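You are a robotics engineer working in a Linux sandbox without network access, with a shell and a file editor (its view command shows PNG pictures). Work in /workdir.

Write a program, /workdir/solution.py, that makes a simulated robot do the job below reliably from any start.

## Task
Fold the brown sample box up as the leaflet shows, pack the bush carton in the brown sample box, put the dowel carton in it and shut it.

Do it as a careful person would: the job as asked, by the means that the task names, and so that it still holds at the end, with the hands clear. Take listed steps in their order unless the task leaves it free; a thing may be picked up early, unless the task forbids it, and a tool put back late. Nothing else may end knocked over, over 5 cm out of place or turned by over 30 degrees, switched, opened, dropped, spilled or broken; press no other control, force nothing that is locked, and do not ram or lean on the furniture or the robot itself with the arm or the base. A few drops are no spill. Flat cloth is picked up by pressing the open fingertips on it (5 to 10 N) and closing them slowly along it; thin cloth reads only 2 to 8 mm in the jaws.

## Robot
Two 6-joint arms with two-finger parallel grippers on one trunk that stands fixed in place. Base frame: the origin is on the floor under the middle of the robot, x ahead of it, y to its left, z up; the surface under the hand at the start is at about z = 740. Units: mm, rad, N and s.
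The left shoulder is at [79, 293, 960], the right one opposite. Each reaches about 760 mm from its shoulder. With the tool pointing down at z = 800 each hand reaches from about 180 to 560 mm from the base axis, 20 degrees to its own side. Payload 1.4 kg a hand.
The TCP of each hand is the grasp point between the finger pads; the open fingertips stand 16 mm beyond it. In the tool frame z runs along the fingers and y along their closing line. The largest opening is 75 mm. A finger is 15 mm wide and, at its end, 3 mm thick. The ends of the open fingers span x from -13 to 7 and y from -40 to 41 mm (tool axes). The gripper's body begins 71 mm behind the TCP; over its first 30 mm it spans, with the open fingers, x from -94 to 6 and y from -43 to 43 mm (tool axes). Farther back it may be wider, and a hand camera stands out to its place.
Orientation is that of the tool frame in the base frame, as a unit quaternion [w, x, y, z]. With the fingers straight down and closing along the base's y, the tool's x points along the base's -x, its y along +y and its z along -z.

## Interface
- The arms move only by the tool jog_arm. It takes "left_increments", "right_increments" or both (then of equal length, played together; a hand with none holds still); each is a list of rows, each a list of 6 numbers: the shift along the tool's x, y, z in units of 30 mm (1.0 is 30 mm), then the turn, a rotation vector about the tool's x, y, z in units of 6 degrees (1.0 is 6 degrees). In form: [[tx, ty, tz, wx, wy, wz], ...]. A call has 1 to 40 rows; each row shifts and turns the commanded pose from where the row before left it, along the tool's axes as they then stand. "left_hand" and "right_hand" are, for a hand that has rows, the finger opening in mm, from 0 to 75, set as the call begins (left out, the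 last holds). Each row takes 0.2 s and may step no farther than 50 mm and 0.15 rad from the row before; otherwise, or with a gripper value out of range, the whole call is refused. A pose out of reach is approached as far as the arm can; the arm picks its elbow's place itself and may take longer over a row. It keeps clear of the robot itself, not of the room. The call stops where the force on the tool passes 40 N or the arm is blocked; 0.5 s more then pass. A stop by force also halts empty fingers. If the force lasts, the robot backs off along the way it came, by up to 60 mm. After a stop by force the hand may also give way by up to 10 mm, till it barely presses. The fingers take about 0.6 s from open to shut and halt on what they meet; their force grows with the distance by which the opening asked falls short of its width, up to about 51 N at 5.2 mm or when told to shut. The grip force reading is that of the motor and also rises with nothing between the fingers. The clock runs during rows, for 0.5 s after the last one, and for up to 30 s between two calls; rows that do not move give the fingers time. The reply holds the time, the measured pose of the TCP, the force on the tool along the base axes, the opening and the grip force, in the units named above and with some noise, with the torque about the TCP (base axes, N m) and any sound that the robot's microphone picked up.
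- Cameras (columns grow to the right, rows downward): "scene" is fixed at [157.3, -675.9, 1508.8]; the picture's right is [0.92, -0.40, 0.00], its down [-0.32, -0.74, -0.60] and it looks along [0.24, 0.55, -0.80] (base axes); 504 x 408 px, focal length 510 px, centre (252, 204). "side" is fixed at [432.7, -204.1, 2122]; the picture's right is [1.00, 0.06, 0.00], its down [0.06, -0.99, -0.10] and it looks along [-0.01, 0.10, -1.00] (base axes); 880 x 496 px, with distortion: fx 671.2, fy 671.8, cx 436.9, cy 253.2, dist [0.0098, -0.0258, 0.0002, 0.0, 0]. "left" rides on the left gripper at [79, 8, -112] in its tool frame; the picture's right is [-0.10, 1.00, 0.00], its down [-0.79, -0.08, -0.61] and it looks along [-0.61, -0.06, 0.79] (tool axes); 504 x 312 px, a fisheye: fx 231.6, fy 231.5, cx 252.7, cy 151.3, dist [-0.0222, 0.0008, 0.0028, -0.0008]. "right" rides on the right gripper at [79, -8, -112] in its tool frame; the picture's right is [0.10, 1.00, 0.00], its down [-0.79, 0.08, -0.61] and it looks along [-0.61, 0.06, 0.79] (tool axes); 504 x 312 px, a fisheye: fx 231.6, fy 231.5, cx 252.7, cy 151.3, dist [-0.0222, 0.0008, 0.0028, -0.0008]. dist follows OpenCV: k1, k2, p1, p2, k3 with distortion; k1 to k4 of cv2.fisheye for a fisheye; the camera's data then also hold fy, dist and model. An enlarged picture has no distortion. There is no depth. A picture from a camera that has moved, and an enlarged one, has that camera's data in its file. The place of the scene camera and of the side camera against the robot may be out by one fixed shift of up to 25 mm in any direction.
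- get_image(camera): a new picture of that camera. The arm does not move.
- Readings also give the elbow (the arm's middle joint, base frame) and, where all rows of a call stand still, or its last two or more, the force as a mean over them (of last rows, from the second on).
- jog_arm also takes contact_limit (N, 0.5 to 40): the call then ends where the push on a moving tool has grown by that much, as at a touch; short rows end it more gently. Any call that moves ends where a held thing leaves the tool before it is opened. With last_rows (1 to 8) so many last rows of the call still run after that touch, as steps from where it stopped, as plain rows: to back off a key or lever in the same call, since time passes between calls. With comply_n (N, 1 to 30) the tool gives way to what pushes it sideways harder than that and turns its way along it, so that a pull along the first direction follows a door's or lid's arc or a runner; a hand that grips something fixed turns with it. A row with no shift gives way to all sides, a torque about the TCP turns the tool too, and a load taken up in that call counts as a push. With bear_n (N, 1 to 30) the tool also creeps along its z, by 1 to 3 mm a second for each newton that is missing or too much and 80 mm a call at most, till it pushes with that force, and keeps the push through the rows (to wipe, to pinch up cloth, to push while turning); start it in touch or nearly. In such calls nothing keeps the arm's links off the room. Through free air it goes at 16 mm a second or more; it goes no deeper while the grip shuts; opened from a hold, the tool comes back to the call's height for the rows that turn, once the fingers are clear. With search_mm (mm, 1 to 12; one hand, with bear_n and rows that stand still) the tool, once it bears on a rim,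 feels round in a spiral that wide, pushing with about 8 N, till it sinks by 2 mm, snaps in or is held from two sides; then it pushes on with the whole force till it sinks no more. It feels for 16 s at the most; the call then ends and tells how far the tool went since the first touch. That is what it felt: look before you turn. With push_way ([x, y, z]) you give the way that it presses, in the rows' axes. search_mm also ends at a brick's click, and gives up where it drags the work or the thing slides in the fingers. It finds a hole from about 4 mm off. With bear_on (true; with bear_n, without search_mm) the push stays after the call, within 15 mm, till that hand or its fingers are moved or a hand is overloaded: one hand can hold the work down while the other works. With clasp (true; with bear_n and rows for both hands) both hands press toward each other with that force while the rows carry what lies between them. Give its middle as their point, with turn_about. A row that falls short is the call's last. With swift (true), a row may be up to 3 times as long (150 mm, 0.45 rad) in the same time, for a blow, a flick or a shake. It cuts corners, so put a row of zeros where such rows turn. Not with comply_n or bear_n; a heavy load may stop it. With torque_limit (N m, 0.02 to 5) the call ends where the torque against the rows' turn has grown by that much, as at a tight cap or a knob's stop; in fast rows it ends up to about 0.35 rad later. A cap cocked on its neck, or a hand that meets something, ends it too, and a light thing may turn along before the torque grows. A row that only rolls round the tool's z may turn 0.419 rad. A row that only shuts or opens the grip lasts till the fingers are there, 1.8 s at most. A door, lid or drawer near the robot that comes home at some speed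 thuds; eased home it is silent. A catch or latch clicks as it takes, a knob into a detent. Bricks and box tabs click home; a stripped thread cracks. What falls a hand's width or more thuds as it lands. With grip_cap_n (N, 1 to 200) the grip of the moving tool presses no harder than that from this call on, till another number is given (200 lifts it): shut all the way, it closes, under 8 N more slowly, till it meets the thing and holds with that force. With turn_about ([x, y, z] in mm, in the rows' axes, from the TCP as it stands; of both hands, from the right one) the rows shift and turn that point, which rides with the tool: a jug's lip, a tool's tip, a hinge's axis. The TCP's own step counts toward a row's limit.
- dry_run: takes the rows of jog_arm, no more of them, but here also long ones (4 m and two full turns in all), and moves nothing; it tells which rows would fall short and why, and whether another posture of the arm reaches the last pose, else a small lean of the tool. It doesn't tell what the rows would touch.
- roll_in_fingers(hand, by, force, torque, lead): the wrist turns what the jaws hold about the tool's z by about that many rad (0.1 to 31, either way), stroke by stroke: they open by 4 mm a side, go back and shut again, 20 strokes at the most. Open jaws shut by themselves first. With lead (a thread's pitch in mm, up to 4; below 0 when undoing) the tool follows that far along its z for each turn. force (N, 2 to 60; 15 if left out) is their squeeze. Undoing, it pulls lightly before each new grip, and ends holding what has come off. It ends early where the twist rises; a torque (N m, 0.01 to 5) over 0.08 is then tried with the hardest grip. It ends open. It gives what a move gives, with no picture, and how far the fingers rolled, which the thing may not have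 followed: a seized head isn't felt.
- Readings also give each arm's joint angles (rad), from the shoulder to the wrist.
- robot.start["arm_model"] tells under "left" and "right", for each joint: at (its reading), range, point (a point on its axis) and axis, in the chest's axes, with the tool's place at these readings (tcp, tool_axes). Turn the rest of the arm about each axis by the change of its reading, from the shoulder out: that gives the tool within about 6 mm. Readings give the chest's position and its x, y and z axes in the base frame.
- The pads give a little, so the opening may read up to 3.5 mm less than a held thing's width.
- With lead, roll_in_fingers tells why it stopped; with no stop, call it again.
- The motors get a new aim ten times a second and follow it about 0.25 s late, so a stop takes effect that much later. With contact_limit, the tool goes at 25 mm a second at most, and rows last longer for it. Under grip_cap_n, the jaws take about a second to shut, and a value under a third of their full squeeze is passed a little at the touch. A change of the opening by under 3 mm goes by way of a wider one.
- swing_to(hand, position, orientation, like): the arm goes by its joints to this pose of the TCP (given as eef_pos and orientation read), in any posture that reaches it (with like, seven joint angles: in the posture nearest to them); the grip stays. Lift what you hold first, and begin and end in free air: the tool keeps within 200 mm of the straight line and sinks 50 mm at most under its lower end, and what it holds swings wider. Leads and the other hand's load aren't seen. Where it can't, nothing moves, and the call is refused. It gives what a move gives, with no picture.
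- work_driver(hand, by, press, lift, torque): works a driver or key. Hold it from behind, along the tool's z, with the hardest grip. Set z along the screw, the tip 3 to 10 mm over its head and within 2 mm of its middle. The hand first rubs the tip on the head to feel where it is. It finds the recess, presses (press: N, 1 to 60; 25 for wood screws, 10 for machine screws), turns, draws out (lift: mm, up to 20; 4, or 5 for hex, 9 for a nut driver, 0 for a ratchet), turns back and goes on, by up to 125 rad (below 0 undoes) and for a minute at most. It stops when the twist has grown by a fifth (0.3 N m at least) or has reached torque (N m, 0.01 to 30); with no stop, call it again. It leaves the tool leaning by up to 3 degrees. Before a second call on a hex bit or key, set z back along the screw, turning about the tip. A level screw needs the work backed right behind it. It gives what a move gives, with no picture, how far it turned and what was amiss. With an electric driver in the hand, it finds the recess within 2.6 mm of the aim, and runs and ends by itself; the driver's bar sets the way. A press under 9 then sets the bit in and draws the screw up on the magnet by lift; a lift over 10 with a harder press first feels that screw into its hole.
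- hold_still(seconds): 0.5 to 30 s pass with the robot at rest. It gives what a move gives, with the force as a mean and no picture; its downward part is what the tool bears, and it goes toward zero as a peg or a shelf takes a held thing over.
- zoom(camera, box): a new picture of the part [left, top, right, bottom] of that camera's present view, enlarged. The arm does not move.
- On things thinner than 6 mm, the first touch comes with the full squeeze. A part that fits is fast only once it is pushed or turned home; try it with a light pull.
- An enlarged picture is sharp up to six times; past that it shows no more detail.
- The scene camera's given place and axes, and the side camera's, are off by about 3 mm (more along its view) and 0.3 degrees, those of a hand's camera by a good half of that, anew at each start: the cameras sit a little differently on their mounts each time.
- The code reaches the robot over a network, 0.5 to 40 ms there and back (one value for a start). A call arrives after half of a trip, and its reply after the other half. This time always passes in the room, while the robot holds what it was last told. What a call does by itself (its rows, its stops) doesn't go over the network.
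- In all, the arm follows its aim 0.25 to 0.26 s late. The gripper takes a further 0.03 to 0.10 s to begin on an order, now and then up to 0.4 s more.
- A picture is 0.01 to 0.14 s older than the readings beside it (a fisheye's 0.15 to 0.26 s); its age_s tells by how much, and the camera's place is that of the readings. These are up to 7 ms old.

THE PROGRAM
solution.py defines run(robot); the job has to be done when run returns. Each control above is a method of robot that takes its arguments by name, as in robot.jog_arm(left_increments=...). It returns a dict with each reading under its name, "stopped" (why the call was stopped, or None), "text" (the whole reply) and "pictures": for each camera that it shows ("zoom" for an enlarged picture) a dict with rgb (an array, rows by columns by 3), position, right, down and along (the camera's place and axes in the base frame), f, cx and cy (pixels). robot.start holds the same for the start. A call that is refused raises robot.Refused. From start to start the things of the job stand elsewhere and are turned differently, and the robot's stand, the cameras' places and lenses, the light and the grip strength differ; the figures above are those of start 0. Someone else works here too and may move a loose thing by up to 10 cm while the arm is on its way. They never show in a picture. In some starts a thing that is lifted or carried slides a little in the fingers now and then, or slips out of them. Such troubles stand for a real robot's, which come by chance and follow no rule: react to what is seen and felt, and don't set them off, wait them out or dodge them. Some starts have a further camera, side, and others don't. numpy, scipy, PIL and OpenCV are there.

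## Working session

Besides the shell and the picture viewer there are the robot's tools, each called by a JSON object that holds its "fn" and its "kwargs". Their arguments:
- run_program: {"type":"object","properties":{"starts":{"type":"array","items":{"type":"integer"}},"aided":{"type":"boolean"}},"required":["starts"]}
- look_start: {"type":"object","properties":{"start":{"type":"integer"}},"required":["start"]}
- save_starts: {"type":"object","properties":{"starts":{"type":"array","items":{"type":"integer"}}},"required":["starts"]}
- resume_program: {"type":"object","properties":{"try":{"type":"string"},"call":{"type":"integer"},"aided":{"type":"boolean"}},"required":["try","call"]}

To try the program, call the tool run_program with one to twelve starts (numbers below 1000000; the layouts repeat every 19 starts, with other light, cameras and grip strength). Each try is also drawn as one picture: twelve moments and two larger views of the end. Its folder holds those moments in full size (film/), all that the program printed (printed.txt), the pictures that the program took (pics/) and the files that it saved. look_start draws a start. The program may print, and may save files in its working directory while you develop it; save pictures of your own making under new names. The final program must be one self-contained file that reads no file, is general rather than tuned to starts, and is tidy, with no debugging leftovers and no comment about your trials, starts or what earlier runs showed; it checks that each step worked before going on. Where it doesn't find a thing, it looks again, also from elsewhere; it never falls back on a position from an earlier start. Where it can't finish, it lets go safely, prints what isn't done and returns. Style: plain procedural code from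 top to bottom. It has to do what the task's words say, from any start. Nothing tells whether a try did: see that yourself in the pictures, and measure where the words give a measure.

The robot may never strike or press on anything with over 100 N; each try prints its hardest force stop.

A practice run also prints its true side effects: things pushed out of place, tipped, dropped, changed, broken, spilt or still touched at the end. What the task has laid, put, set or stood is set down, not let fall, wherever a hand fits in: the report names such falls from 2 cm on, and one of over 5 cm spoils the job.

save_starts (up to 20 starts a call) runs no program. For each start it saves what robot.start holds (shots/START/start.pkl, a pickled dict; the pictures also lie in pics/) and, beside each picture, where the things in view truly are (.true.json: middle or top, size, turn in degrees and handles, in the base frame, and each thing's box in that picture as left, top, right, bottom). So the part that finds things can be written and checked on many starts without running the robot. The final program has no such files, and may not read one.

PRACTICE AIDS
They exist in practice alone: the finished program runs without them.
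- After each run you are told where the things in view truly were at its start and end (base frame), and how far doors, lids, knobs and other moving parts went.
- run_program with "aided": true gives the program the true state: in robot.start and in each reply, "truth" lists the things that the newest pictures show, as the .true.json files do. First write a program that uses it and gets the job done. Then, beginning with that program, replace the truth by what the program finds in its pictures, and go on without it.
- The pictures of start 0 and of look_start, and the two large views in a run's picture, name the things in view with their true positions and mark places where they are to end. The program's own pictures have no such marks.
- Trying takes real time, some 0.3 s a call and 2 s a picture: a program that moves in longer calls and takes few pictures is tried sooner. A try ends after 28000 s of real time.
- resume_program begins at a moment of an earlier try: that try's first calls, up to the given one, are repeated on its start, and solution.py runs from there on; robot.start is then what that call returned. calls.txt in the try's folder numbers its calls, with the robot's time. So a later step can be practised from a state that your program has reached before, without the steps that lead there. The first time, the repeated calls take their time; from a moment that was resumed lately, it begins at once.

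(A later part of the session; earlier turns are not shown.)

```bash
cd /workdir/dev; cat parts/d_fold.py; cat parts/e_shut.py; cat parts/z_run.py
```

```text
# ---------------------------------------------------------------- folding
# A crease that is held at an angle springs back to about 0.63 * (angle - 10), so each panel is folded too far.

# Panels that are raised from the table. name: (hand, width, places along the crease and sides for the camera)
CREASES = {'far side': ('right', 55.3, ((-30, 1), (-30, -1), (-10, 1), (-10, -1))),
           'near side': ('right', 55.3, ((40, 1), (40, -1), (55, 1), (55, -1))),
           'inner': ('left', 53.7, ((20, 1), (-20, -1), (0, 1), (0, -1))),
           'far wing': ('right', 47.2, ((-220, 1), (-220, -1))),
           'near wing': ('right', 47.2, ((220, 1), (220, -1))),
           'flap': ('right', 46.7, ((35, 1), (-35, -1)))}
# The left hand's way across the front wall's crease; the lean lets the gripper's body bear on the wall.
FRONT_WAY = (-22, 48, 1)


def springs_back_to(angle):
    return 0.63 * (angle - 10)


def needed_for(rest_angle):
    return rest_angle / 0.63 + 10


def fingertips(hand, crease, way):
    """(x, z) of the inner and of the outer fingertip in the crease's frame."""
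    width = reading(hand, 'width')
    return apply(inv(crease) @ where(hand), [inner_tip(way, width), inner_tip(way, -width)])[:, ::2]


def way_across(name, stances, leans=(0, 15, 25, -15)):
    """The tool's lean, its place along the crease and the camera's side, such that these stances are reached."""
    hand, _, places = CREASES[name]
    crease = crease_frame(name)
    return choose(hand, lambda *way: [astride(crease, way, *stance) for stance in stances],
                  [(lean, *place) for lean in leans for place in places])


def lift(name, leans):
    """Squeeze the panel between its edge and a fingertip anchored at the crease, and roll it up about that tip.
    The crease is stiffest at about 15 degrees; there the hand presses hardest, shoves inward and tightens."""
    hand, width, _ = CREASES[name]
    way, _ = way_across(name, [(42, 50, 0, 0, 7), (0, 63, 0, 75), (0, 60, 0, 0, 18), (25, 50, 0, 0, 11)], leans)
    crease, angle = crease_frame(name), S.angles[name]
    extent = width * np.cos(np.radians(angle))

    def stance(*numbers):
        return astride(crease, way, *numbers)

    def both_down(x, z, press=0, share=0):
        return stance(-np.degrees(2.5 / extent), extent + 9, x, z, press, share)
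    travel({hand: stance(0, extent + 9, -4, 75)[0]}, {hand: extent + 9})
    move({hand: both_down(-4, 9)}, step=15, still=1)
    trim(hand)
    move({hand: [both_down(-4, 3), both_down(-4, 2, 4)]}, step=3)
    x, z = fingertips(hand, crease, way)[0]
    move({hand: both_down(x, z, 17, 0.6)})
    for opening in extent + 1 - 3.2 * np.arange(4):
        fingers(hand, opening)
        if reading(hand, 'gripper_force') > 4:
            break
    x = fingertips(hand, crease, way)[0, 0]
    for roll, press, shove, squeeze in ((0, 20, 1, 0), (6, 20, 4, 12), (14, 20, 4, 12), (25, 17.5, 3, 11),
                                        (33, 14, 2, 9), (42, 11, 1, 6)):
        if reading(hand, 'gripper_force') < squeeze:
            opening, x = opening - 3.2, x + 1
        move({hand: stance(roll, opening + 2, x, z, press, 1, shove)}, {hand: opening}, turn=3.5)
        reached = roll + np.degrees(np.arccos(min(1, (reading(hand, 'width') + 2) / width))) - 6
        slipped = angle < 15 and roll > 10 and reading(hand, 'gripper_force') < 1.5
        if slipped or reached > 78:
            break
    if not slipped:
        wait(3)
    x = fingertips(hand, crease, way)[0, 0]
    move({hand: stance(roll, 70, x - 5, 2.5, 4)}, {hand: 70}, still=1)
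    S.bias[hand] = np.zeros(6)
    move({hand: [stance(roll, 70, x - 5, 8), stance(0.7 * roll, 70, x - 13, 20), stance(0, 70, x - 17, 80)]})
    S.angles[name] = max(angle, springs_back_to(reached))


def bend(name, most):
    """Pinch the half-raised panel upright, and roll it on over the crease as far as the arm can."""
    hand, width, _ = CREASES[name]
    crease, extent = crease_frame(name), width * np.cos(np.radians(S.angles[name]))

    def pinch(roll, depth, press=0):
        return roll, 0, -depth * np.sin(np.radians(roll)), 1.5 + depth * np.cos(np.radians(roll)), press
    for roll in most - np.arange(0, 20, 5):
        way, spare = way_across(name, [pinch(roll, 17, 6), (0, 0, extent / 2, 80), pinch(0, 15, 2), pinch(roll / 2, 16, 3)])
        if spare > -8:
            break

    def stance(*numbers):
        return astride(crease, way, *numbers)
    travel({hand: stance(0, 0, extent / 2 + 1, 82)[0]}, {hand: extent + 22})
    move({hand: stance(0, 0, extent / 2 + 1, 16.5)}, step=15)
    move({hand: stance(*pinch(0, 15, 2))}, {hand: 0}, 15, step=5, still=4)
    move({hand: [stance(*pinch(roll / 2, 16, 3)), stance(*pinch(roll, 17, 6))]}, {hand: 0}, 25, turn=4.5)
    wait(7)
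    S.angles[name] = max(S.angles[name], springs_back_to(85 + roll))
    back = min(S.angles[name] - 87, -3)
    move({hand: stance(*pinch(max(back, -15), 16, 1))}, turn=6)
    fingers(hand, 45 - back, FULL_GRIP)
    move({hand: stance(0, 0, -back / 2, 85)})


def flatten(name, angle):
    """Anchor one fingertip well inside a standing panel, and close the other finger down on it."""
    hand, width, _ = CREASES[name]
    crease, x = crease_frame(name), -width - 8
    way, _ = way_across(name, [(8, 75, x, 80), (8, 75, x, 2, 12), (30, 60, x, 2, 12)])

    def stance(*numbers):
        return astride(crease, way, *numbers)
    travel({hand: stance(6, 75, x + 12, 80)[0]}, {hand: 75})
    move({hand: [stance(6, 75, x + 12, 30), stance(8, 75, x, 10), stance(8, 75, x, 2, 12)]}, step=15)
    for roll, opening in ((10, width + 18), (13, width + 13), (21, width + 9)):
        move({hand: stance(roll, opening, x - 2, 2, 12)}, {hand: opening}, turn=4.5)
    for opening in (width + 5, width - 5, 35, 30, 25, 21, 17, 13):
        move({hand: stance(30, opening, x - 3, 2, 12)}, {hand: opening}, turn=4.5)
        inner, outer = fingertips(hand, crease, way)
        if np.degrees(np.arctan2(outer[1] - inner[1] + 3, outer[0])) > angle - 2:
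            break
    wait(7)
    S.angles[name] = max(S.angles[name], springs_back_to(angle))
    for opening in (opening + 12, opening / 2 + 43, 75):
        move({hand: stance(30, opening, x + 2, 2, 8)}, {hand: opening})
    move({hand: [stance(15, 75, x + 5, 8), stance(6, 75, x + 14, 30), stance(0, 75, x + 16, 85)]}, step=15)


def inspect(name):
    """Look at a panel from the side on which its edge stands out against the table."""
    hand = CREASES[name][0]
    stance = (0, 0, 45 if S.angles[name] < 55 else -35, 90)
    way, _ = way_across(name, [stance, (0, 60, 0, 0, 14)])
    travel({hand: astride(crease_frame(name), way, *stance)[0]}, {hand: 75}, still=1)
    if not look(hand, name):
        overlook(name)


def raise_panel(name, station, wanted, roll=0, least=None):
    """Work on a panel until it rests at the wanted angle, or at the least where flattening gains no more.
    roll is how far the hand may lie over."""
    rest(OTHER[CREASES[name][0]])
    aim, leans = 90, (0, 15, -15, 25)
    for _ in range(24):
        if not attempt(inspect, name):
            continue
        angle = S.angles[name]
        if angle >= wanted:
            return True
        if not near_station(station, 20, 5):
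            bring_to(station)
            rest(OTHER[CREASES[name][0]])
        elif angle < 30 or not roll:
            attempt(lift, name, leans)
            leans = leans if S.angles[name] > angle + 8 else leans[1:] + leans[:1]
        elif angle < 66:
            attempt(bend, name, roll)
        else:
            attempt(flatten, name, needed_for(aim))
            aim, wanted = min(aim + 2, 96), max(wanted - 1.5, least)
    return False


def fold_sides():
    return (raise_panel('far side', FAR_SIDE_STATION, 82, 55, 77) and bring_to(NEAR_SIDE_STATION)
            and raise_panel('near side', NEAR_SIDE_STATION, 82, 45, 77))


def hold_down(hand, T, force):
    """Press the blank on the table with the closed fingertips."""
    travel({hand: raised(T, 70)}, {hand: 0})
    move({hand: [raised(T, 8), push(T, (0, 0, -force))]}, step=20)


def lift_off(hand):
    T = S.goal[hand][0]
    move({hand: [raised(T, 4), raised(T, 70)]})


def fold_ear(hand, name, angle):
    """Fork the ear from above and twist it round its upright crease."""
    side = PANELS[name][0]
    outward, end = np.sign(PANELS[name][3].mean(0))
    box, start, standing = on_table(*S.place), S.angles[name], S.angles[side]

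    def fork(way, ear, wall=85, up=0):
        camera, pitch = way
        x, z = np.array([0, end * camera, 0]), np.array([-outward, 0, 0])
        R = spin(x=end * max(0, 20 - ear)) @ spin(z=outward * end * pitch) @ np.array([x, np.cross(z, x), z]).T
        frame = box @ panel_frames({side: wall, name: ear})[name]
        return raised(frame @ at(R, (outward * 120.8, end * (116.8 + 1.5 * camera), 1.5)), up)
    way, _ = choose(hand, lambda *way: [fork(way, start, standing, 64)] + [fork(way, a) for a in np.linspace(start, angle, 6)],
                    [(-1, 0), (1, 20), (-1, 15), (1, 30), (-1, -15), (1, 10), (-1, 30), (1, 40)])
    travel({hand: fork(way, start, standing, 64)}, {hand: 36})
    move({hand: fork(way, start, standing)}, step=20)
    fingers(hand, 4)
    move({hand: [fork(way, a) for a in np.linspace(start + 10, angle, 10)]})
    wait(7)
    S.angles[name] = springs_back_to(angle)
    move({hand: [fork(way, a) for a in np.linspace(angle - 10, S.angles[name], 5)]}, {hand: 12})
    fingers(hand, 20)
    move({hand: fork(way, S.angles[name], up=64)})


def look_along(hand, y, *unsure):
    """Look at the box from over its middle line, from the hand's own end."""
    T = on_table(*S.place) @ at(facing(90 if hand == 'right' else -90), (0, y, 105))
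    travel({hand: T}, {hand: 75}, still=1)
    if not look(hand, *unsure):
        overlook(*unsure)


def fold_ear_pair(end, hand, spot, angle):
    """Fold both ears at one end, while the other hand holds the blank at a spot near its other end."""
    holder, names = OTHER[hand], [f'near {end} ear', f'far {end} ear']

    def fold(name):
        p = apply(on_table(*S.place), spot)
        way, _ = choose(holder, lambda *way: [push(leaning(holder, p, *way), (0, 0, -12)), raised(leaning(holder, p, *way), 70)],
                        [(lean, twist) for lean in (32, 22) for twist in (0, 35, -35)], alone=True)
        hold_down(holder, leaning(holder, p, *way), 12)
        fold_ear(hand, name, angle)
        lift_off(holder)
    rest(holder)
    for _ in range(7):
        if not attempt(look_along, hand, -110 * np.sign(spot[1]), *names):
            continue
        waiting = [name for name in names if S.angles[name] < 65]
        if not waiting:
            return True
        if near_station(FRONT_STATION, 20, 5):
            attempt(fold, waiting[0])
        else:
            bring_to(FRONT_STATION)
    return False


def fold_ears():
    """The inner wall gets its first crease in between, while the front ears are still out of the way."""
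    return (bring_to(FRONT_STATION) and fold_ear_pair('back', 'right', (0, -170, 2), 155)
            and raise_panel('inner', FRONT_STATION, 26) and fold_ear_pair('front', 'left', (0, 220, 2), 140))


def at_front(*numbers):
    return astride(crease_frame('front'), FRONT_WAY, *numbers)


def sweep_front():
    """Raise the front wall: first by the inner wall that stands up at its end, then from underneath."""
    def sweep(*spots):
        move({'left': [at_front(roll, 0, x, z, 0, 1, shove) for roll, x, z, shove in spots]}, step=12)
    sweep((-42, 135, 6, 0), (-42, 78, 6, 1), (-42, 68, 30, 1), (-40, 50, 52, 1), (-38, 33, 58, 1.5))
    wait(4)
    sweep((-42, 70, 50, 0), (-42, 90, 25, 0), (-42, 85, 7, 0), (-42, 60, 7, 0), (-42, 46, 24, 1), (-40, 31, 38, 1),
          (-34, 14, 43, 1.5), (-28, 2, 43, 2))
    wait(6)


def cage_front():
    """Fork the front wall and fold the inner wall down over the ears. False if it got away.
    It takes two strokes: a fresh crease would pull the front wall inward and so swing the ears into its way."""
    def fork(roll):
        return at_front(-roll, 43, 8.5 - roll / 8 - 43 * np.cos(np.radians(roll)), 42 + 43 * np.sin(np.radians(roll)))
    move({'left': [at_front(-24, 0, 3, 60, 0, 1, 1), at_front(-20, 0, 0, 73, 0, 1, 1), at_front(-15, 0, -14, 80)]},
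         step=10)
    move({'left': at_front(-15, 60, -14, 80)}, {'left': 60}, step=10, still=1)
    move({'left': at_front(-45, 60, -17, 80)}, turn=5)
    move({'left': fork(50)}, {'left': 43}, step=4)
    move({'left': [fork(roll) for roll in (36, 24, 12, 0)]}, turn=4)
    wait(6)
    move({'left': [fork(roll) for roll in (12, 24, 40)]}, turn=4, still=2)
    move({'left': [fork(roll) for roll in (24, 12, 0)]}, turn=4)
    for press in (4, 8, 12, 16):
        move({'left': at_front(0, 43, -37, 24, press)}, step=8, still=1)
        x, z = fingertips('left', crease_frame('front'), FRONT_WAY)[0]
        if x > -26 or z < 43:
            break
    return x < -26 and z < 54


def lock_front():
    """Squeeze the two walls together, and rock the tabs into their slots with the gripper's body on the wall."""
    def bear(force, roll=0):
        return push(at_front(roll, 10, -8.5, 15)[0], (0, 0, -force), (-90, 0, -71))
    for opening in (33, 30, 27, 27, 27):
        move({'left': at_front(0, 10, -8.5, 13, 4)}, {'left': 0}, step=8, still=4)
        if not 12 < reading('left', 'width') < 32:
            break
        move({'left': at_front(0, opening, 3 - opening, 12, 4)}, {'left': opening}, step=8, still=2)
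    heard = ''
    for _ in range(3 if 6 < reading('left', 'width') < 12 else 0):
        move({'left': bear(0)}, {'left': 7.5}, still=3)
        move({'left': bear(20)}, still=4)
        for roll in (4, -3, 6, -3, 0):
            move({'left': bear(20, roll)}, turn=3, still=2)
            heard += S.reply['text']
        move({'left': bear(20)}, {'left': 16}, still=4)
        heard += S.reply['text']
        move({'left': bear(0)})
        heard += S.reply['text']
        if heard.count('click') >= 2:
            return True
    return False


def roll_front():
    """Roll the front wall over the ears while the right hand holds the floor down. True if both tabs clicked."""
    travel({'left': at_front(-42, 0, 140, 70)[0]}, {'left': 0})
    hold_down('right', on_table(*S.place) @ at(facing(90, -42), (0, 45, 2)), 14)
    sweep_front()
    caged = cage_front()
    locked = caged and lock_front()
    move({'left': at_front(0, 60, -45, 14 if caged else 60)}, {'left': 60}, still=2)
    move({'left': at_front(-15, 60, -45, 100)})
    lift_off('right')
    return locked


def fold_front():
    for _ in range(4):
        if bring_to(FRONT_STATION, 20, 5) and attempt(roll_front):
            S.angles.update({'near side': 89, 'far side': 89, 'near front ear': 90, 'far front ear': 90,
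                             'front': 90, 'top': 80, 'inner': 100})
        else:
            S.angles.update(front=50, top=2, inner=48)
        rest('right')
        if attempt(look_along, 'left', -110, 'front') and S.angles['front'] > 82:
            return True
    return False


def crease_lid():
    """The lid's wings and flap can only be creased while the lid lies on the table."""
    return (raise_panel('far wing', FRONT_STATION, 86.5, 60, 85) and bring_to(NEAR_WING_STATION)
            and raise_panel('near wing', NEAR_WING_STATION, 86.5, 46, 85) and bring_to(LID_STATION, 20, 5)
            and raise_panel('flap', LID_STATION, 38))
# ---------------------------------------------------------------- packing and shutting

def poke(y, z, roll, offset, force=(0, 0)):
    """Over the box's middle line, the hand rolled toward the front. The point that lies offset mm toward the front
    from between the fingertips is at (y, z), and exerts the force along y and z."""
    box, tip = on_table(*S.place), (0, offset, 16)
    return push(box @ at(facing(0, 0, roll), (0, y, z), tip), box[:3, :3] @ (0, *force), tip)


def left_tip(offset):
    """(y, z) of that point of the left hand."""
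    return apply(inv(on_table(*S.place)) @ where('left'), (0, offset, 16))[1:]


def behind_lid(back, lid, lean=45, out=115):
    """Closed fingertips on the lid's outside, so far out from its crease, with the hinges at these angles."""
    return poke(*apply(panel_frames({'back': back, 'lid': lid})['lid'], (0, 131.7 + out, 0))[1:], -lean, 3)


def on_flap(back, lid, flap):
    """(y, z) of the spot on the flap's outside on which a fingertip pushes."""
    return apply(panel_frames({'back': back, 'lid': lid, 'flap': flap})['flap'], (0, 274.8 + 27, 0))[1:]


def see_box(*unsure):
    """Look at the folded box from over its front, with the left hand."""
    rest('right')
    travel({'left': poke(-110, 125, 15, 0)[0]}, {'left': 75}, still=1)
    if not look('left', *unsure):
        overlook(*unsure)
        rest('right')


def lift_lid():
    """Hold the floor down, pinch the flap, and lift the lid by it till the back wall's crease has given way."""
    start, flap = S.angles['back'], S.angles['flap']

    def pinch(back, out=22):
        frame = panel_frames({'back': back, 'flap': flap})['flap']
        return poke(*apply(frame, (0, 274.8 + out, 1.5))[1:], back + flap - 90, 0)
    travel({'right': pinch(start, 85)[0]}, {'right': 28})
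    hold_down('left', poke(15, 2, 20, 0)[0], 14)
    move({'right': pinch(start)}, step=12)
    fingers('right', 0, 20)
    if reading('right', 'width') > 1:
        move({'right': [pinch(back) for back in np.linspace(start + 8, 56, 6)]}, step=15)
        wait(3)
        S.angles['back'] = springs_back_to(42)
        move({'right': [pinch(40), pinch(30), pinch(S.angles['back'])]}, step=15)
    fingers('right', 30, FULL_GRIP)
    move({'right': pinch(S.angles['back'], 85)})
    lift_off('left')


def push_back_up():
    """Hold the floor down, slip the other hand under the lid, and push the back wall upright."""
    travel({'right': poke(335, 110, -45, 3)[0]}, {'right': 0})
    hold_down('left', poke(-10, 2, 20, 0)[0], 14)
    move({'right': [poke(320, 30, -45, 3), poke(255, 25, -45, 3)]}, step=20)
    move({'right': [behind_lid(back, 0, 45, 125) for back in (25, 35, 45)] + [behind_lid(back, 0) for back in (55, 65, 75)]
          + [behind_lid(85, 0, 40), behind_lid(90, 12, 35)]}, step=15)
    wait(7)
    move({'right': [behind_lid(back, 0) for back in (80, 70, 60, 50, 40)] + [poke(290, 110, -45, 3)]})
    lift_off('left')
    S.angles['back'] = springs_back_to(80)


def raise_back():
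    for _ in range(8):
        if not attempt(see_box, 'back'):
            continue
        if S.angles['back'] > 33:
            return True
        if near_station(LID_STATION, 22, 6):
            attempt(push_back_up if S.angles['back'] > 10 else lift_lid)
        else:
            bring_to(LID_STATION)
    return False


def slot_in_box(x, y=-2):
    return place_of(on_table(*S.place) @ pose(spin(z=90), (x, y, 0)))


def reach_in_box(name):
    """How far the carton reaches toward the box's walls; 1 where it would begin to hinder the wings or the flap."""
    corners = (np.indices((2, 2, 1)).reshape(3, -1).T - (0.5, 0.5, 0)) * CARTONS[name]
    corners = apply(inv(on_table(*S.place)) @ on_table(*S.cartons[name]), corners)
    return abs((corners[:, :2] - (0, 6)) / (81, 65)).max()


def put_in(name, x):
    """Take a carton up, look at the box once more, and set the carton down in it, x from its middle."""
    rest('right')
    if not holding('left'):
        options = [(way_to_carry('left', (S.cartons[name], slot_in_box(x) + (0, 0, turn)), (0, -8, 8)), turn)
                   for turn in (0, 180)]
        (way, spare), turn = max(options, key=lambda option: (min(option[0][1], 3), -abs(option[0][0][1])))
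        if spare < 0:
            if near_station(LID_STATION, 10, 4):
                move_carton(name)
            else:
                bring_to(LID_STATION, 10, 4)
            return False
        S.carry = way, np.array([0, 0, turn])
        if not pick('left', name, way, 3 if reach_in_box(name) < 1.3 else 0):
            return False
    way, turn = S.carry
    move({'left': raised(S.goal['left'][0], TABLE + 100 - S.goal['left'][0][2, 3])})
    travel({'left': over_carton(slot_in_box(x, -45) + turn, way, 100)}, still=1)
    if holding('left') and not look('left'):
        overlook()
        rest('right')
    travel({'left': over_carton(slot_in_box(x) + turn, way, 80)})
    if not holding('left'):
        seek_carton(name)
        return False
    set_down('left', name, slot_in_box(x) + turn, way, 3)
    return see_carton('left', name, S.goal['left'][0]) and reach_in_box(name) < 1


def pack(name, x):
    for _ in range(8):
        if attempt(put_in, name, x):
            return True
    return False


def pack_bush():
    return pack('bush', -35)


def pack_dowel():
    return pack('dowel', 35)


def swing_lid():
    """The left hand keeps the box from sliding while the right pushes the lid more than half shut, and holds it."""
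    back, lid = S.angles['back'], S.angles['lid']
    travel({'right': poke(300, 130, -45, 3)[0], 'left': poke(-110, 70, 50, 0)[0]}, {hand: 0 for hand in HANDS})
    move({'left': [poke(-92, 50, 50, 0), poke(-80, 49, 50, 0)]}, step=10)
    move({'right': [behind_lid(a, lid) for a in np.linspace(back - 15, 85, 6)] + [behind_lid(90, max(12, lid), 35)]
          + [behind_lid(90, a, 40 - a / 4, 100) for a in (25, 40) if a > lid] + [behind_lid(90, 55, 26, 100)]}, step=15)
    move({'left': [poke(-150, 60, 50, 0), poke(-140, 170, 25, 22.5)], 'right': behind_lid(90, 55, 45, 85)})
    S.angles.update(back=90, lid=54)


def stand_behind():
    """Anchor the right fingertips on the table behind the back wall. The box will come to rest against them."""
    travel({'right': poke(70, 150, -45, 3)[0]}, {'right': 0})
    travel({'right': poke(99, 90, -18, 0)[0]})
    move({'right': poke(86, 14, -18, 0)}, step=15, still=1)
    trim('right')
    move({'right': [poke(82, 6, -18, 0), poke(82, 1, -18, 0, (0, -14))]}, step=5)
    box = on_table(*S.place)
    S.place = place_of(box @ pose(p=(0, apply(inv(box) @ where('right'), TIP)[1] - 82, 0)))


def fold_flap_in(start):
    """Push the flap toward the lid's crease till it points behind the front wall, and lower it there.
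    It is folded no farther than it must be, since only its spring will keep the lid shut."""
    for lid, flap in ((62, start + 10), (63, 74), (64, 86), (67, 97), (72, 104), (76, 106), (80, 102)):
        p = on_flap(85, lid, flap)
        y, z = ((81.3, 56.5) - p) / np.linalg.norm((81.3, 56.5) - p)
        force = 0.075 * max(0, flap - start)
        move({'left': poke(*p, 25, 22.5, (force * y + z, force * z - y))}, step=8)
        if np.linalg.norm(left_tip(22.5) - p) > 22:
            raise RuntimeError('the lid does not go down')
        trim('left', 0.8)


def tuck_lid():
    """One left fingertip folds the flap in behind the front wall; the other then presses the lid down."""
    if S.angles['back'] < 75 or S.angles['lid'] < 45:
        swing_lid()
    travel({'left': poke(-140, 170, 25, 22.5)[0]}, {'left': 45}, still=1)
    if not look('left', 'lid', 'flap') or S.angles['lid'] < 44:
        raise RuntimeError('the lid has not swung over')
    back, lid, flap = S.angles['back'], S.angles['lid'], np.clip(S.angles['flap'], 30, 62)
    move({'left': poke(*on_flap(back, lid, flap) + (-3, 15), 25, 22.5)})
    move({'left': poke(*on_flap(back, lid + 3, flap + 7), 25, 22.5, (0, -1.5))}, step=8)
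    stand_behind()
    fold_flap_in(flap)
    S.bias['left'] = np.zeros(6)
    move({'left': poke(-19, 79, 11, -22.5, (1, -3))}, step=5, turn=3.5)
    move({'left': poke(-20, 77, 8, -37.5, (0, -3))}, {'left': 75}, step=6)
    move({'left': [poke(-23, 68, 3, -37.5, (0, -4)), poke(-26, 57, 0, -37.5, (0, -8))]}, step=6, turn=3.5)
    if left_tip(-37.5)[1] > 68:
        raise RuntimeError('the flap does not go in')
    wait(10)
    S.bias['right'] = np.zeros(6)
    move({'right': [poke(83, 6, -18, 0), poke(110, 70, -22, 0)]})
    move({'left': [poke(-26, 58, 0, -37.5, (0, -2)), poke(-26, 66, 0, -37.5)]}, step=3)
    move({'left': poke(-30, 130, 4, -37.5)}, step=15)
    S.angles.update(back=90, lid=91, flap=88)


def press_lid():
    hold_down('left', poke(-45, 57, 0, 0)[0], 6)
    wait(8)
    lift_off('left')
    S.angles.update(back=90, lid=91)


def shut_box():
    for _ in range(9):
        if not attempt(see_box, 'lid', 'back', 'flap', 'lid'):
            continue
        ajar = 180 - S.angles['back'] - S.angles['lid']
        if S.angles['back'] > 80 and ajar < 6:
            return True
        if S.angles['back'] > 80 and ajar < 14:
            attempt(press_lid)
        elif near_station(LID_STATION, 55, 12):
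            attempt(tuck_lid)
        else:
            bring_to(LID_STATION)
    return False
# ---------------------------------------------------------------- the job

STEPS = ((find_blank, 'find the flat box'),
         (park_cartons, 'move the cartons out of the way'),
         (lay_out_blank, 'lay the flat box out'),
         (fold_sides, 'raise the sides'),
         (fold_ears, 'fold the ears in'),
         (fold_front, 'roll the front wall over and lock it'),
         (crease_lid, 'crease the wings and the flap'),
         (raise_back, 'raise the back wall'),
         (pack_bush, 'pack the bush carton'),
         (pack_dowel, 'pack the dowel carton'),
         (shut_box, 'shut the lid'))


def begin(robot):
    S.robot, S.reply, S.start = robot, robot.start, {key: robot.start[key] for key in ('arm_model', 'chest position')}
    S.grey, S.angles, S.held = {}, dict.fromkeys(PANELS, 0), dict.fromkeys(HANDS)
    load_arms(1)


def put_back(hand):
    """Set a carton that is still in the fingers down where it was taken from."""
    name, way, floor = S.held[hand], *S.taken
    travel({hand: over_carton(S.cartons[name], way, 85)})
    set_down(hand, name, S.cartons[name], way, floor)


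def run(robot):
    begin(robot)
    for number, (step, _) in enumerate(STEPS):
        if not attempt(step):
            print('Not done:', '; '.join(words for _, words in STEPS[number:]))
            break
    else:
        print('The box is folded, packed and shut.')
    for hand in HANDS:
        if holding(hand):
            attempt(put_back, hand)
        attempt(rest, hand)
```

{"fn": "run_program", "kwargs": {"starts": [18,0,3,5], "aided": true}}

```text
start 18: the program ran to its end; ended at 1189 s after 697 calls; force stops 3, the hardest at 40 N; side effects: none; picture: runs/075_start18/film.png
truly, at the start (base frame, mm): brown sample box middle [310.0, -222.0, 741.0], turned 174.0 degrees; bush carton middle [609.0, 148.0, 748.0], turned -31.0 degrees; brown sample box inside top [310.0, -224.0, 743.0], turned 174.0 degrees; dowel carton middle [449.0, 108.0, 748.0], turned 160.0 degrees; brown sample box front wall middle [320.0, -119.0, 741.0], turned to -0.0 degrees (shut 90.0, open 0.0); brown sample box left side middle [429.0, -234.0, 741.0], turned to -0.0 degrees (shut 90.0, open 0.0); brown sample box wall top middle [323.0, -88.0, 741.0], turned to -0.0 degrees (shut 90.0, open 0.0); brown sample box left front ear middle [439.0, -132.0, 741.0], turned to -0.0 degrees (shut 90.0, open 0.0); brown sample box back wall middle [300.0, -326.0, 741.0], turned to -0.0 degrees (shut 90.0, open 0.0); brown sample box right side middle [192.0, -211.0, 741.0], turned to -0.0 degrees (shut 90.0, open 0.0); brown sample box inner wall middle [326.0, -58.0, 741.0], turned to -0.0 degrees (shut 90.0, open 0.0); brown sample box left back ear middle [419.0, -336.0, 741.0], turned to 0.0 degrees (shut 90.0, open 0.0); brown sample box right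 front ear middle [202.0, -109.0, 741.0], turned to -0.0 degrees (shut 90.0, open 0.0); brown sample box right back ear middle [182.0, -313.0, 741.0], turned to 0.0 degrees (shut 90.0, open 0.0); brown sample box lid middle [291.0, -425.0, 741.0], turned to 0.0 degrees (shut 90.0, open 0.0); brown sample box left lid wing middle [398.0, -439.0, 741.0], turned to 0.0 degrees (shut 90.0, open 0.0)
truly, at the end (base frame, mm): brown sample box middle [376.0, -17.0, 741.0], turned 177.0 degrees; bush carton middle [411.0, -17.0, 751.0], turned -93.0 degrees; brown sample box inside top [376.0, -18.0, 743.0], turned 177.0 degrees; dowel carton middle [342.0, -10.0, 751.0], turned 87.0 degrees; brown sample box wall top middle [379.0, 57.0, 797.0], turned to 78.4 degrees (shut 90.0, open 0.0); brown sample box front wall middle [380.0, 60.0, 769.0], turned to 89.6 degrees (shut 90.0, open 0.0); brown sample box inner wall middle [379.0, 53.0, 771.0], turned to 100.7 degrees (shut 90.0, open 0.0); brown sample box lid flap middle [379.0, 49.0, 767.0], turned to 87.1 degrees (shut 90.0, open 0.0); brown sample box right front ear middle [317.0, 60.0, 769.0], turned to 89.6 degrees (shut 90.0, open 0.0); brown sample box left front ear middle [442.0, 54.0, 769.0], turned to 89.6 degrees (shut 90.0, open 0.0); brown sample box lid middle [376.0, -22.0, 793.0], turned to 93.0 degrees (shut 90.0, open 0.0); brown sample box right lid wing middle [288.0, -15.0, 772.0], turned to 88.1 degrees (shut 90.0, open 0.0); brown sample box right side middle [284.0, -12.0, 769.0], turned to 89.6 degrees (shut 90.0, open 0.0); brown sample box left lid wing middle [463.0, -24.0, 772.0], turned to 88.1 degrees (shut 90.0, open 0.0); brown sample box left side middle [468.0, -21.0, 769.0],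 turned to 89.6 degrees (shut 90.0, open 0.0); brown sample box back wall middle [372.0, -93.0, 769.0], turned to 89.5 degrees (shut 90.0, open 0.0)
truly, parts that move: brown sample box front wall turns from 90 (shut) to 0 (open) degrees: -0 at the start, -1.7 to 90.7 on the way, 89.6 at the end; brown sample box left side turns from 90 (shut) to 0 (open) degrees: -0 at the start, -0 to 141.3 on the way, 89.6 at the end; brown sample box wall top turns from 90 (shut) to 0 (open) degrees: -0 at the start, -0.6 to 81 on the way, 78.4 at the end; brown sample box left front ear turns from 90 (shut) to 0 (open) degrees: -0 at the start, -10.6 to 137 on the way, 89.6 at the end; brown sample box back wall turns from 90 (shut) to 0 (open) degrees: -0 at the start, -2 to 90.4 on the way, 89.5 at the end; brown sample box right side turns from 90 (shut) to 0 (open) degrees: -0 at the start, -0 to 139.9 on the way, 89.6 at the end; brown sample box inner wall turns from 90 (shut) to 0 (open) degrees: -0 at the start, -0 to 124.5 on the way, 100.7 at the end; brown sample box left back ear turns from 90 (shut) to 0 (open) degrees: 0 at the start, -10.8 to 153.9 on the way, 89.8 at the end
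== find_blank True call 12 t8 [ 310 -222  175]
== park_cartons True call 41 t49 [ 310 -222  175]
  [47] ['drag', 'slide'] stopped in row 7 (right hand): the force on the tool passed its limit at 40 N (the readings are from after the stop); the commanded pose is now the measured one
drag: stopped in row 7 (right hand): the force on the tool passed its limit at 40 N (the readings are from after the stop); the commanded pose is now the measured one
== lay_out_blank True call 88 t132 [341 -42 180]
  [115] ['attempt', 'lift'] stopped in row 2 (right hand): the force on the tool passed its limit at 40 N (the readings are from after the stop); the commanded pose is now the measured one
lift: stopped in row 2 (right hand): the force on the tool passed its limit at 40 N (the readings are from after the stop); the commanded pose is now the measured one
== fold_sides True call 221 t342 [407 -24 175]
== fold_ears True call 343 t574 [369 -27 175]
  [373] ['roll_front', 'lock_front'] heard: click, click
== fold_front True call 380 t663 [369 -26 175]
  [433] ['attempt', 'lift'] stopped in row 2 (right hand): the force on the tool passed its limit at 40 N (the readings are from after the stop); the commanded pose is now the measured one
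lift: stopped in row 2 (right hand): the force on the tool passed its limit at 40 N (the readings are from after the stop); the commanded pose is now the measured one
== crease_lid True call 607 t1024 [376 -11 177]
== raise_back True call 635 t1088 [376 -12 177]
== pack_bush True call 650 t1108 [376 -12 177]
== pack_dowel True call 665 t1128 [376 -12 177]
== shut_box True call 697 t1189 [376 -17 177]
wall 728 near side:90 far side:90 near front ear:90 far front ear:90 front:90 top:78 inner:101 back:90 lid:93 near wing:88 far wing:88 flap:87

start 0: the program ran to its end; ended at 1227 s after 743 calls; force stops 0; side effects: none; picture: runs/075_start0/film.png
truly, at the start (base frame, mm): brown sample box middle [389.0, -144.0, 741.0], turned -175.0 degrees; bush carton middle [468.0, 199.0, 748.0], turned 18.0 degrees; brown sample box inside top [389.0, -146.0, 743.0], turned -175.0 degrees; dowel carton middle [366.0, 298.0, 748.0], turned -1.0 degrees; brown sample box inner wall middle [376.0, 21.0, 741.0], turned to -0.0 degrees (shut 90.0, open 0.0); brown sample box wall top middle [378.0, -10.0, 741.0], turned to -0.0 degrees (shut 90.0, open 0.0); brown sample box right side middle [270.0, -154.0, 741.0], turned to -0.0 degrees (shut 90.0, open 0.0); brown sample box right front ear middle [262.0, -52.0, 741.0], turned to -0.0 degrees (shut 90.0, open 0.0); brown sample box front wall middle [381.0, -40.0, 741.0], turned to -0.0 degrees (shut 90.0, open 0.0); brown sample box right back ear middle [279.0, -256.0, 741.0], turned to 0.0 degrees (shut 90.0, open 0.0); brown sample box left front ear middle [499.0, -32.0, 741.0], turned to -0.0 degrees (shut 90.0, open 0.0); brown sample box back wall middle [398.0, -248.0, 741.0], turned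 to -0.0 degrees (shut 90.0, open 0.0); brown sample box left side middle [508.0, -135.0, 741.0], turned to -0.0 degrees (shut 90.0, open 0.0); brown sample box right lid wing middle [298.0, -359.0, 741.0], turned to 0.0 degrees (shut 90.0, open 0.0); brown sample box lid middle [406.0, -347.0, 741.0], turned to 0.0 degrees (shut 90.0, open 0.0); brown sample box left back ear middle [516.0, -237.0, 741.0], turned to 0.0 degrees (shut 90.0, open 0.0)
truly, at the end (base frame, mm): brown sample box middle [376.0, -10.0, 741.0], turned 178.0 degrees; bush carton middle [410.0, -10.0, 751.0], turned -92.0 degrees; brown sample box inside top [376.0, -12.0, 743.0], turned 178.0 degrees; brown sample box wall top middle [379.0, 63.0, 797.0], turned to 79.0 degrees (shut 90.0, open 0.0); brown sample box front wall middle [379.0, 66.0, 769.0], turned to 89.6 degrees (shut 90.0, open 0.0); brown sample box inner wall middle [379.0, 59.0, 771.0], turned to 100.2 degrees (shut 90.0, open 0.0); brown sample box lid flap middle [379.0, 55.0, 767.0], turned to 85.9 degrees (shut 90.0, open 0.0); brown sample box left front ear middle [441.0, 61.0, 769.0], turned to 89.6 degrees (shut 90.0, open 0.0); brown sample box lid middle [376.0, -17.0, 793.0], turned to 94.1 degrees (shut 90.0, open 0.0); brown sample box right lid wing middle [289.0, -11.0, 772.0], turned to 90.0 degrees (shut 90.0, open 0.0); brown sample box right side middle [285.0, -7.0, 769.0], turned to 89.6 degrees (shut 90.0, open 0.0); brown sample box left lid wing middle [464.0, -18.0, 772.0], turned to 88.1 degrees (shut 90.0, open 0.0); brown sample box left side middle [468.0, -14.0, 769.0], turned to 89.6 degrees (shut 90.0, open 0.0); brown sample box back wall middle [374.0, -88.0, 769.0], turned to 88.6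 degrees (shut 90.0, open 0.0); brown sample box right back ear middle [311.0, -82.0, 769.0], turned to 89.5 degrees (shut 90.0, open 0.0); brown sample box left back ear middle [436.0, -86.0, 769.0], turned to 89.6 degrees (shut 90.0, open 0.0)
truly, parts that move: brown sample box inner wall turns from 90 (shut) to 0 (open) degrees: -0 at the start, -0 to 124.4 on the way, 100.2 at the end; brown sample box wall top turns from 90 (shut) to 0 (open) degrees: -0 at the start, -0.5 to 80.9 on the way, 79 at the end; brown sample box right side turns from 90 (shut) to 0 (open) degrees: -0 at the start, -0 to 141.9 on the way, 89.6 at the end; brown sample box right front ear turns from 90 (shut) to 0 (open) degrees: -0 at the start, -11.9 to 136.5 on the way, 89.6 at the end; brown sample box front wall turns from 90 (shut) to 0 (open) degrees: -0 at the start, -0.9 to 90.6 on the way, 89.6 at the end; brown sample box right back ear turns from 90 (shut) to 0 (open) degrees: 0 at the start, -12.1 to 150.9 on the way, 89.5 at the end; brown sample box left front ear turns from 90 (shut) to 0 (open) degrees: -0 at the start, -11.9 to 139.2 on the way, 89.6 at the end; brown sample box back wall turns from 90 (shut) to 0 (open) degrees: -0 at the start, -0.5 to 90.5 on the way, 88.6 at the end
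== find_blank True call 12 t8 [ 389 -144  185]
== park_cartons True call 22 t23 [ 389 -144  185]
== lay_out_blank True call 52 t63 [339 -44 180]
== fold_sides True call 186 t279 [416 -22 174]
== fold_ears True call 309 t516 [371 -23 177]
  [338] ['roll_front', 'lock_front'] heard: click, click
== fold_front True call 345 t606 [371 -23 177]
lift: stopped in row 2 (right hand): the held thing left the tool; the commanded pose is now the measured one
== crease_lid True call 644 t1052 [376  -5 178]
== raise_back True call 672 t1116 [376  -6 178]
== pack_bush True call 696 t1144 [376  -6 178]
== pack_dowel True call 711 t1165 [376  -6 178]
== shut_box True call 743 t1227 [376 -10 178]
wall 771 near side:90 far side:90 near front ear:90 far front ear:90 front:90 top:79 inner:100 back:89 lid:94 near wing:90 far wing:88 flap:86

start 3: the program ran to its end; ended at 1301 s after 746 calls; force stops 2, the hardest at 40 N; side effects: none; picture: runs/075_start3/film.png
truly, at the start (base frame, mm): brown sample box middle [352.0, -135.0, 741.0], turned 167.0 degrees; bush carton middle [612.0, 173.0, 748.0], turned -75.0 degrees; brown sample box inside top [351.0, -136.0, 743.0], turned 167.0 degrees; dowel carton middle [439.0, 100.0, 748.0], turned -34.0 degrees; brown sample box right side middle [235.0, -109.0, 741.0], turned to -0.0 degrees (shut 90.0, open 0.0); brown sample box back wall middle [329.0, -237.0, 741.0], turned to -0.0 degrees (shut 90.0, open 0.0); brown sample box front wall middle [374.0, -33.0, 741.0], turned to -0.0 degrees (shut 90.0, open 0.0); brown sample box right back ear middle [213.0, -209.0, 741.0], turned to 0.0 degrees (shut 90.0, open 0.0); brown sample box right front ear middle [258.0, -9.0, 741.0], turned to -0.0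 degrees (shut 90.0, open 0.0); brown sample box wall top middle [381.0, -3.0, 741.0], turned to -0.0 degrees (shut 90.0, open 0.0); brown sample box left side middle [468.0, -161.0, 741.0], turned to -0.0 degrees (shut 90.0, open 0.0); brown sample box inner wall middle [388.0, 27.0, 741.0], turned to -0.0 degrees (shut 90.0, open 0.0); brown sample box left back ear middle [445.0, -261.0, 741.0], turned to 0.0 degrees (shut 90.0, open 0.0); brown sample box left front ear middle [490.0, -61.0, 741.0], turned to -0.0 degrees (shut 90.0, open 0.0); brown sample box lid middle [307.0, -333.0, 741.0], turned to 0.0 degrees (shut 90.0, open 0.0); brown sample box right lid wing middle [201.0, -313.0, 741.0], turned to 0.0 degrees (shut 90.0, open 0.0)
truly, at the end (base frame, mm): brown sample box middle [376.0, -17.0, 741.0], turned 177.0 degrees; bush carton middle [410.0, -17.0, 751.0], turned -94.0 degrees; brown sample box inside top [376.0, -19.0, 743.0], turned 177.0 degrees; dowel carton middle [341.0, -10.0, 751.0], turned -94.0 degrees; brown sample box wall top middle [380.0, 56.0, 797.0], turned to 78.4 degrees (shut 90.0, open 0.0); brown sample box front wall middle [381.0, 60.0, 769.0], turned to 89.6 degrees (shut 90.0, open 0.0); brown sample box inner wall middle [380.0, 53.0, 771.0], turned to 100.7 degrees (shut 90.0, open 0.0); brown sample box lid flap middle [380.0, 48.0, 768.0], turned to 85.6 degrees (shut 90.0, open 0.0); brown sample box right front ear middle [318.0, 60.0, 769.0], turned to 89.6 degrees (shut 90.0, open 0.0); brown sample box left front ear middle [443.0, 53.0, 769.0], turned to 89.6 degrees (shut 90.0, open 0.0); brown sample box lid middle [376.0, -24.0, 794.0], turned to 94.2 degrees (shut 90.0, open 0.0); brown sample box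 right lid wing middle [289.0, -16.0, 773.0], turned to 88.9 degrees (shut 90.0, open 0.0); brown sample box right side middle [285.0, -12.0, 769.0], turned to 89.7 degrees (shut 90.0, open 0.0); brown sample box left lid wing middle [463.0, -27.0, 773.0], turned to 88.1 degrees (shut 90.0, open 0.0); brown sample box left side middle [468.0, -22.0, 769.0], turned to 89.7 degrees (shut 90.0, open 0.0); brown sample box back wall middle [372.0, -95.0, 769.0], turned to 87.8 degrees (shut 90.0, open 0.0)
truly, parts that move: brown sample box right side turns from 90 (shut) to 0 (open) degrees: -0 at the start, -0 to 137 on the way, 89.7 at the end; brown sample box back wall turns from 90 (shut) to 0 (open) degrees: -0 at the start, -0.7 to 90.5 on the way, 87.8 at the end; brown sample box front wall turns from 90 (shut) to 0 (open) degrees: -0 at the start, -2 to 92.8 on the way, 89.6 at the end; brown sample box right back ear turns from 90 (shut) to 0 (open) degrees: 0 at the start, -4.7 to 152.4 on the way, 89.5 at the end; brown sample box right front ear turns from 90 (shut) to 0 (open) degrees: -0 at the start, -4.7 to 138.4 on the way, 89.6 at the end; brown sample box wall top turns from 90 (shut) to 0 (open) degrees: -0 at the start, -0.8 to 80.7 on the way, 78.4 at the end; brown sample box left side turns from 90 (shut) to 0 (open) degrees: -0 at the start, -0 to 140.7 on the way, 89.7 at the end; brown sample box inner wall turns from 90 (shut) to 0 (open) degrees: -0 at the start, -0 to 124.5 on the way, 100.7 at the end
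== find_blank True call 12 t9 [ 352 -135  167]
== park_cartons True call 41 t53 [ 352 -135  168]
== lay_out_blank True call 71 t97 [342 -37 181]
== fold_sides True call 263 t434 [408 -21 174]
== fold_ears True call 368 t646 [378 -26 176]
  [400] ['roll_front', 'lock_front'] heard: click, click
== fold_front True call 407 t741 [378 -25 176]
  [434] ['raise_panel', 'attempt'] stopped in row 1 (right hand): the force on the tool passed its limit at 40 N (the readings are from after the stop); the commanded pose is now the measured one
lift: stopped in row 1 (right hand): the force on the tool passed its limit at 40 N (the readings are from after the stop); the commanded pose is now the measured one
  [453] ['attempt', 'lift'] stopped in row 1 (right hand): the force on the tool passed its limit at 40 N (the readings are from after the stop); the commanded pose is now the measured one
lift: stopped in row 1 (right hand): the force on the tool passed its limit at 40 N (the readings are from after the stop); the commanded pose is now the measured one
== crease_lid True call 643 t1115 [376 -10 177]
== raise_back True call 671 t1180 [376 -10 177]
== pack_bush True call 699 t1218 [376 -10 177]
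== pack_dowel True call 714 t1240 [376 -10 177]
== shut_box True call 746 t1301 [376 -17 177]
wall 791 near side:90 far side:90 near front ear:90 far front ear:90 front:90 top:78 inner:101 back:88 lid:94 near wing:89 far wing:88 flap:86

start 5: the program ran to its end; ended at 1069 s after 626 calls; force stops 0; side effects: none; picture: runs/075_start5/film.png
truly, at the start (base frame, mm): brown sample box middle [363.0, -188.0, 741.0], turned 159.0 degrees; bush carton middle [588.0, 42.0, 748.0], turned -2.0 degrees; brown sample box inside top [362.0, -189.0, 743.0], turned 159.0 degrees; dowel carton middle [428.0, -23.0, 751.0], turned -98.0 degrees; brown sample box back wall middle [326.0, -285.0, 741.0], turned to -0.0 degrees (shut 90.0, open 0.0); brown sample box right side middle [251.0, -146.0, 741.0], turned to -0.0 degrees (shut 90.0, open 0.0); brown sample box right back ear middle [215.0, -242.0, 741.0], turned to 0.0 degrees (shut 90.0, open 0.0); brown sample box left side middle [474.0, -230.0, 741.0], turned to 0.0 degrees (shut 90.0, open 0.0); brown sample box left back ear middle [438.0, -326.0, 741.0], turned to 0.0 degrees (shut 90.0, open 0.0); brown sample box front wall middle [399.0, -90.0, 741.0], turned to -0.0 degrees (shut 90.0, open 0.0); brown sample box lid middle [291.0, -378.0, 741.0], turned to 0.0 degrees (shut 90.0, open 0.0); brown sample box right front ear middle [287.0, -50.0, 741.0], turned to -0.0 degrees (shut 90.0, open 0.0); brown sample box right lid wing middle [189.0, -343.0, 741.0], turned to 0.0 degrees (shut 90.0, open 0.0); brown sample box wall top middle [410.0, -61.0, 741.0], turned to -0.0 degrees (shut 90.0, open 0.0); brown sample box left front ear middle [510.0, -134.0, 741.0], turned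 to -0.0 degrees (shut 90.0, open 0.0); brown sample box left lid wing middle [391.0, -419.0, 741.0], turned to 0.0 degrees (shut 90.0, open 0.0)
truly, at the end (base frame, mm): brown sample box middle [373.0, -17.0, 741.0], turned 177.0 degrees; bush carton middle [408.0, -17.0, 751.0], turned -93.0 degrees; brown sample box inside top [373.0, -19.0, 743.0], turned 177.0 degrees; dowel carton middle [337.0, -10.0, 751.0], turned 87.0 degrees; brown sample box wall top middle [377.0, 56.0, 797.0], turned to 80.2 degrees (shut 90.0, open 0.0); brown sample box front wall middle [377.0, 60.0, 769.0], turned to 89.6 degrees (shut 90.0, open 0.0); brown sample box inner wall middle [377.0, 52.0, 771.0], turned to 98.9 degrees (shut 90.0, open 0.0); brown sample box lid flap middle [377.0, 49.0, 768.0], turned to 87.0 degrees (shut 90.0, open 0.0); brown sample box right front ear middle [315.0, 60.0, 769.0], turned to 89.6 degrees (shut 90.0, open 0.0); brown sample box left front ear middle [440.0, 53.0, 769.0], turned to 89.6 degrees (shut 90.0, open 0.0); brown sample box lid middle [373.0, -23.0, 794.0], turned to 93.1 degrees (shut 90.0, open 0.0); brown sample box right lid wing middle [286.0, -16.0, 772.0], turned to 90.1 degrees (shut 90.0, open 0.0); brown sample box left lid wing middle [461.0, -25.0, 772.0], turned to 88.1 degrees (shut 90.0, open 0.0); brown sample box right side middle [282.0, -12.0, 769.0], turned to 89.6 degrees (shut 90.0, open 0.0); brown sample box left side middle [465.0, -22.0, 769.0], turned to 89.6 degrees (shut 90.0, open 0.0); brown sample box back wall middle [369.0, -94.0, 769.0], turned to 89.2 degrees (shut 90.0, open 0.0)
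truly, parts that move: brown sample box back wall turns from 90 (shut) to 0 (open) degrees: -0 at the start, -1.2 to 90.4 on the way, 89.2 at the end; brown sample box right side turns from 90 (shut) to 0 (open) degrees: -0 at the start, -0 to 138.3 on the way, 89.6 at the end; brown sample box right back ear turns from 90 (shut) to 0 (open) degrees: 0 at the start, -5 to 150.4 on the way, 89.6 at the end; brown sample box left side turns from 90 (shut) to 0 (open) degrees: 0 at the start, 0 to 141.7 on the way, 89.6 at the end; brown sample box left back ear turns from 90 (shut) to 0 (open) degrees: 0 at the start, -11.7 to 152.8 on the way, 89.6 at the end; brown sample box front wall turns from 90 (shut) to 0 (open) degrees: -0 at the start, -0.7 to 92 on the way, 89.6 at the end; brown sample box lid turns from 90 (shut) to 0 (open) degrees: 0 at the start, -1.5 to 93.1 on the way, 93.1 at the end; brown sample box right front ear turns from 90 (shut) to 0 (open) degrees: -0 at the start, -5 to 136.1 on the way, 89.6 at the end
== find_blank True call 12 t8 [ 363 -188  159]
== park_cartons True call 41 t55 [ 362 -188  159]
== lay_out_blank True call 71 t99 [347 -53 176]
== fold_sides True call 193 t292 [402 -32 176]
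== fold_ears True call 299 t499 [374 -26 175]
  [331] ['roll_front', 'lock_front'] heard: click, click
== fold_front True call 338 t592 [374 -26 175]
== crease_lid True call 536 t905 [373 -13 177]
== raise_back True call 564 t969 [373 -14 177]
== pack_bush True call 579 t988 [373 -14 177]
== pack_dowel True call 594 t1008 [373 -14 177]
== shut_box True call 626 t1069 [373 -17 177]
wall 682 near side:90 far side:90 near front ear:90 far front ear:90 front:90 top:80 inner:99 back:89 lid:93 near wing:90 far wing:88 flap:87
```

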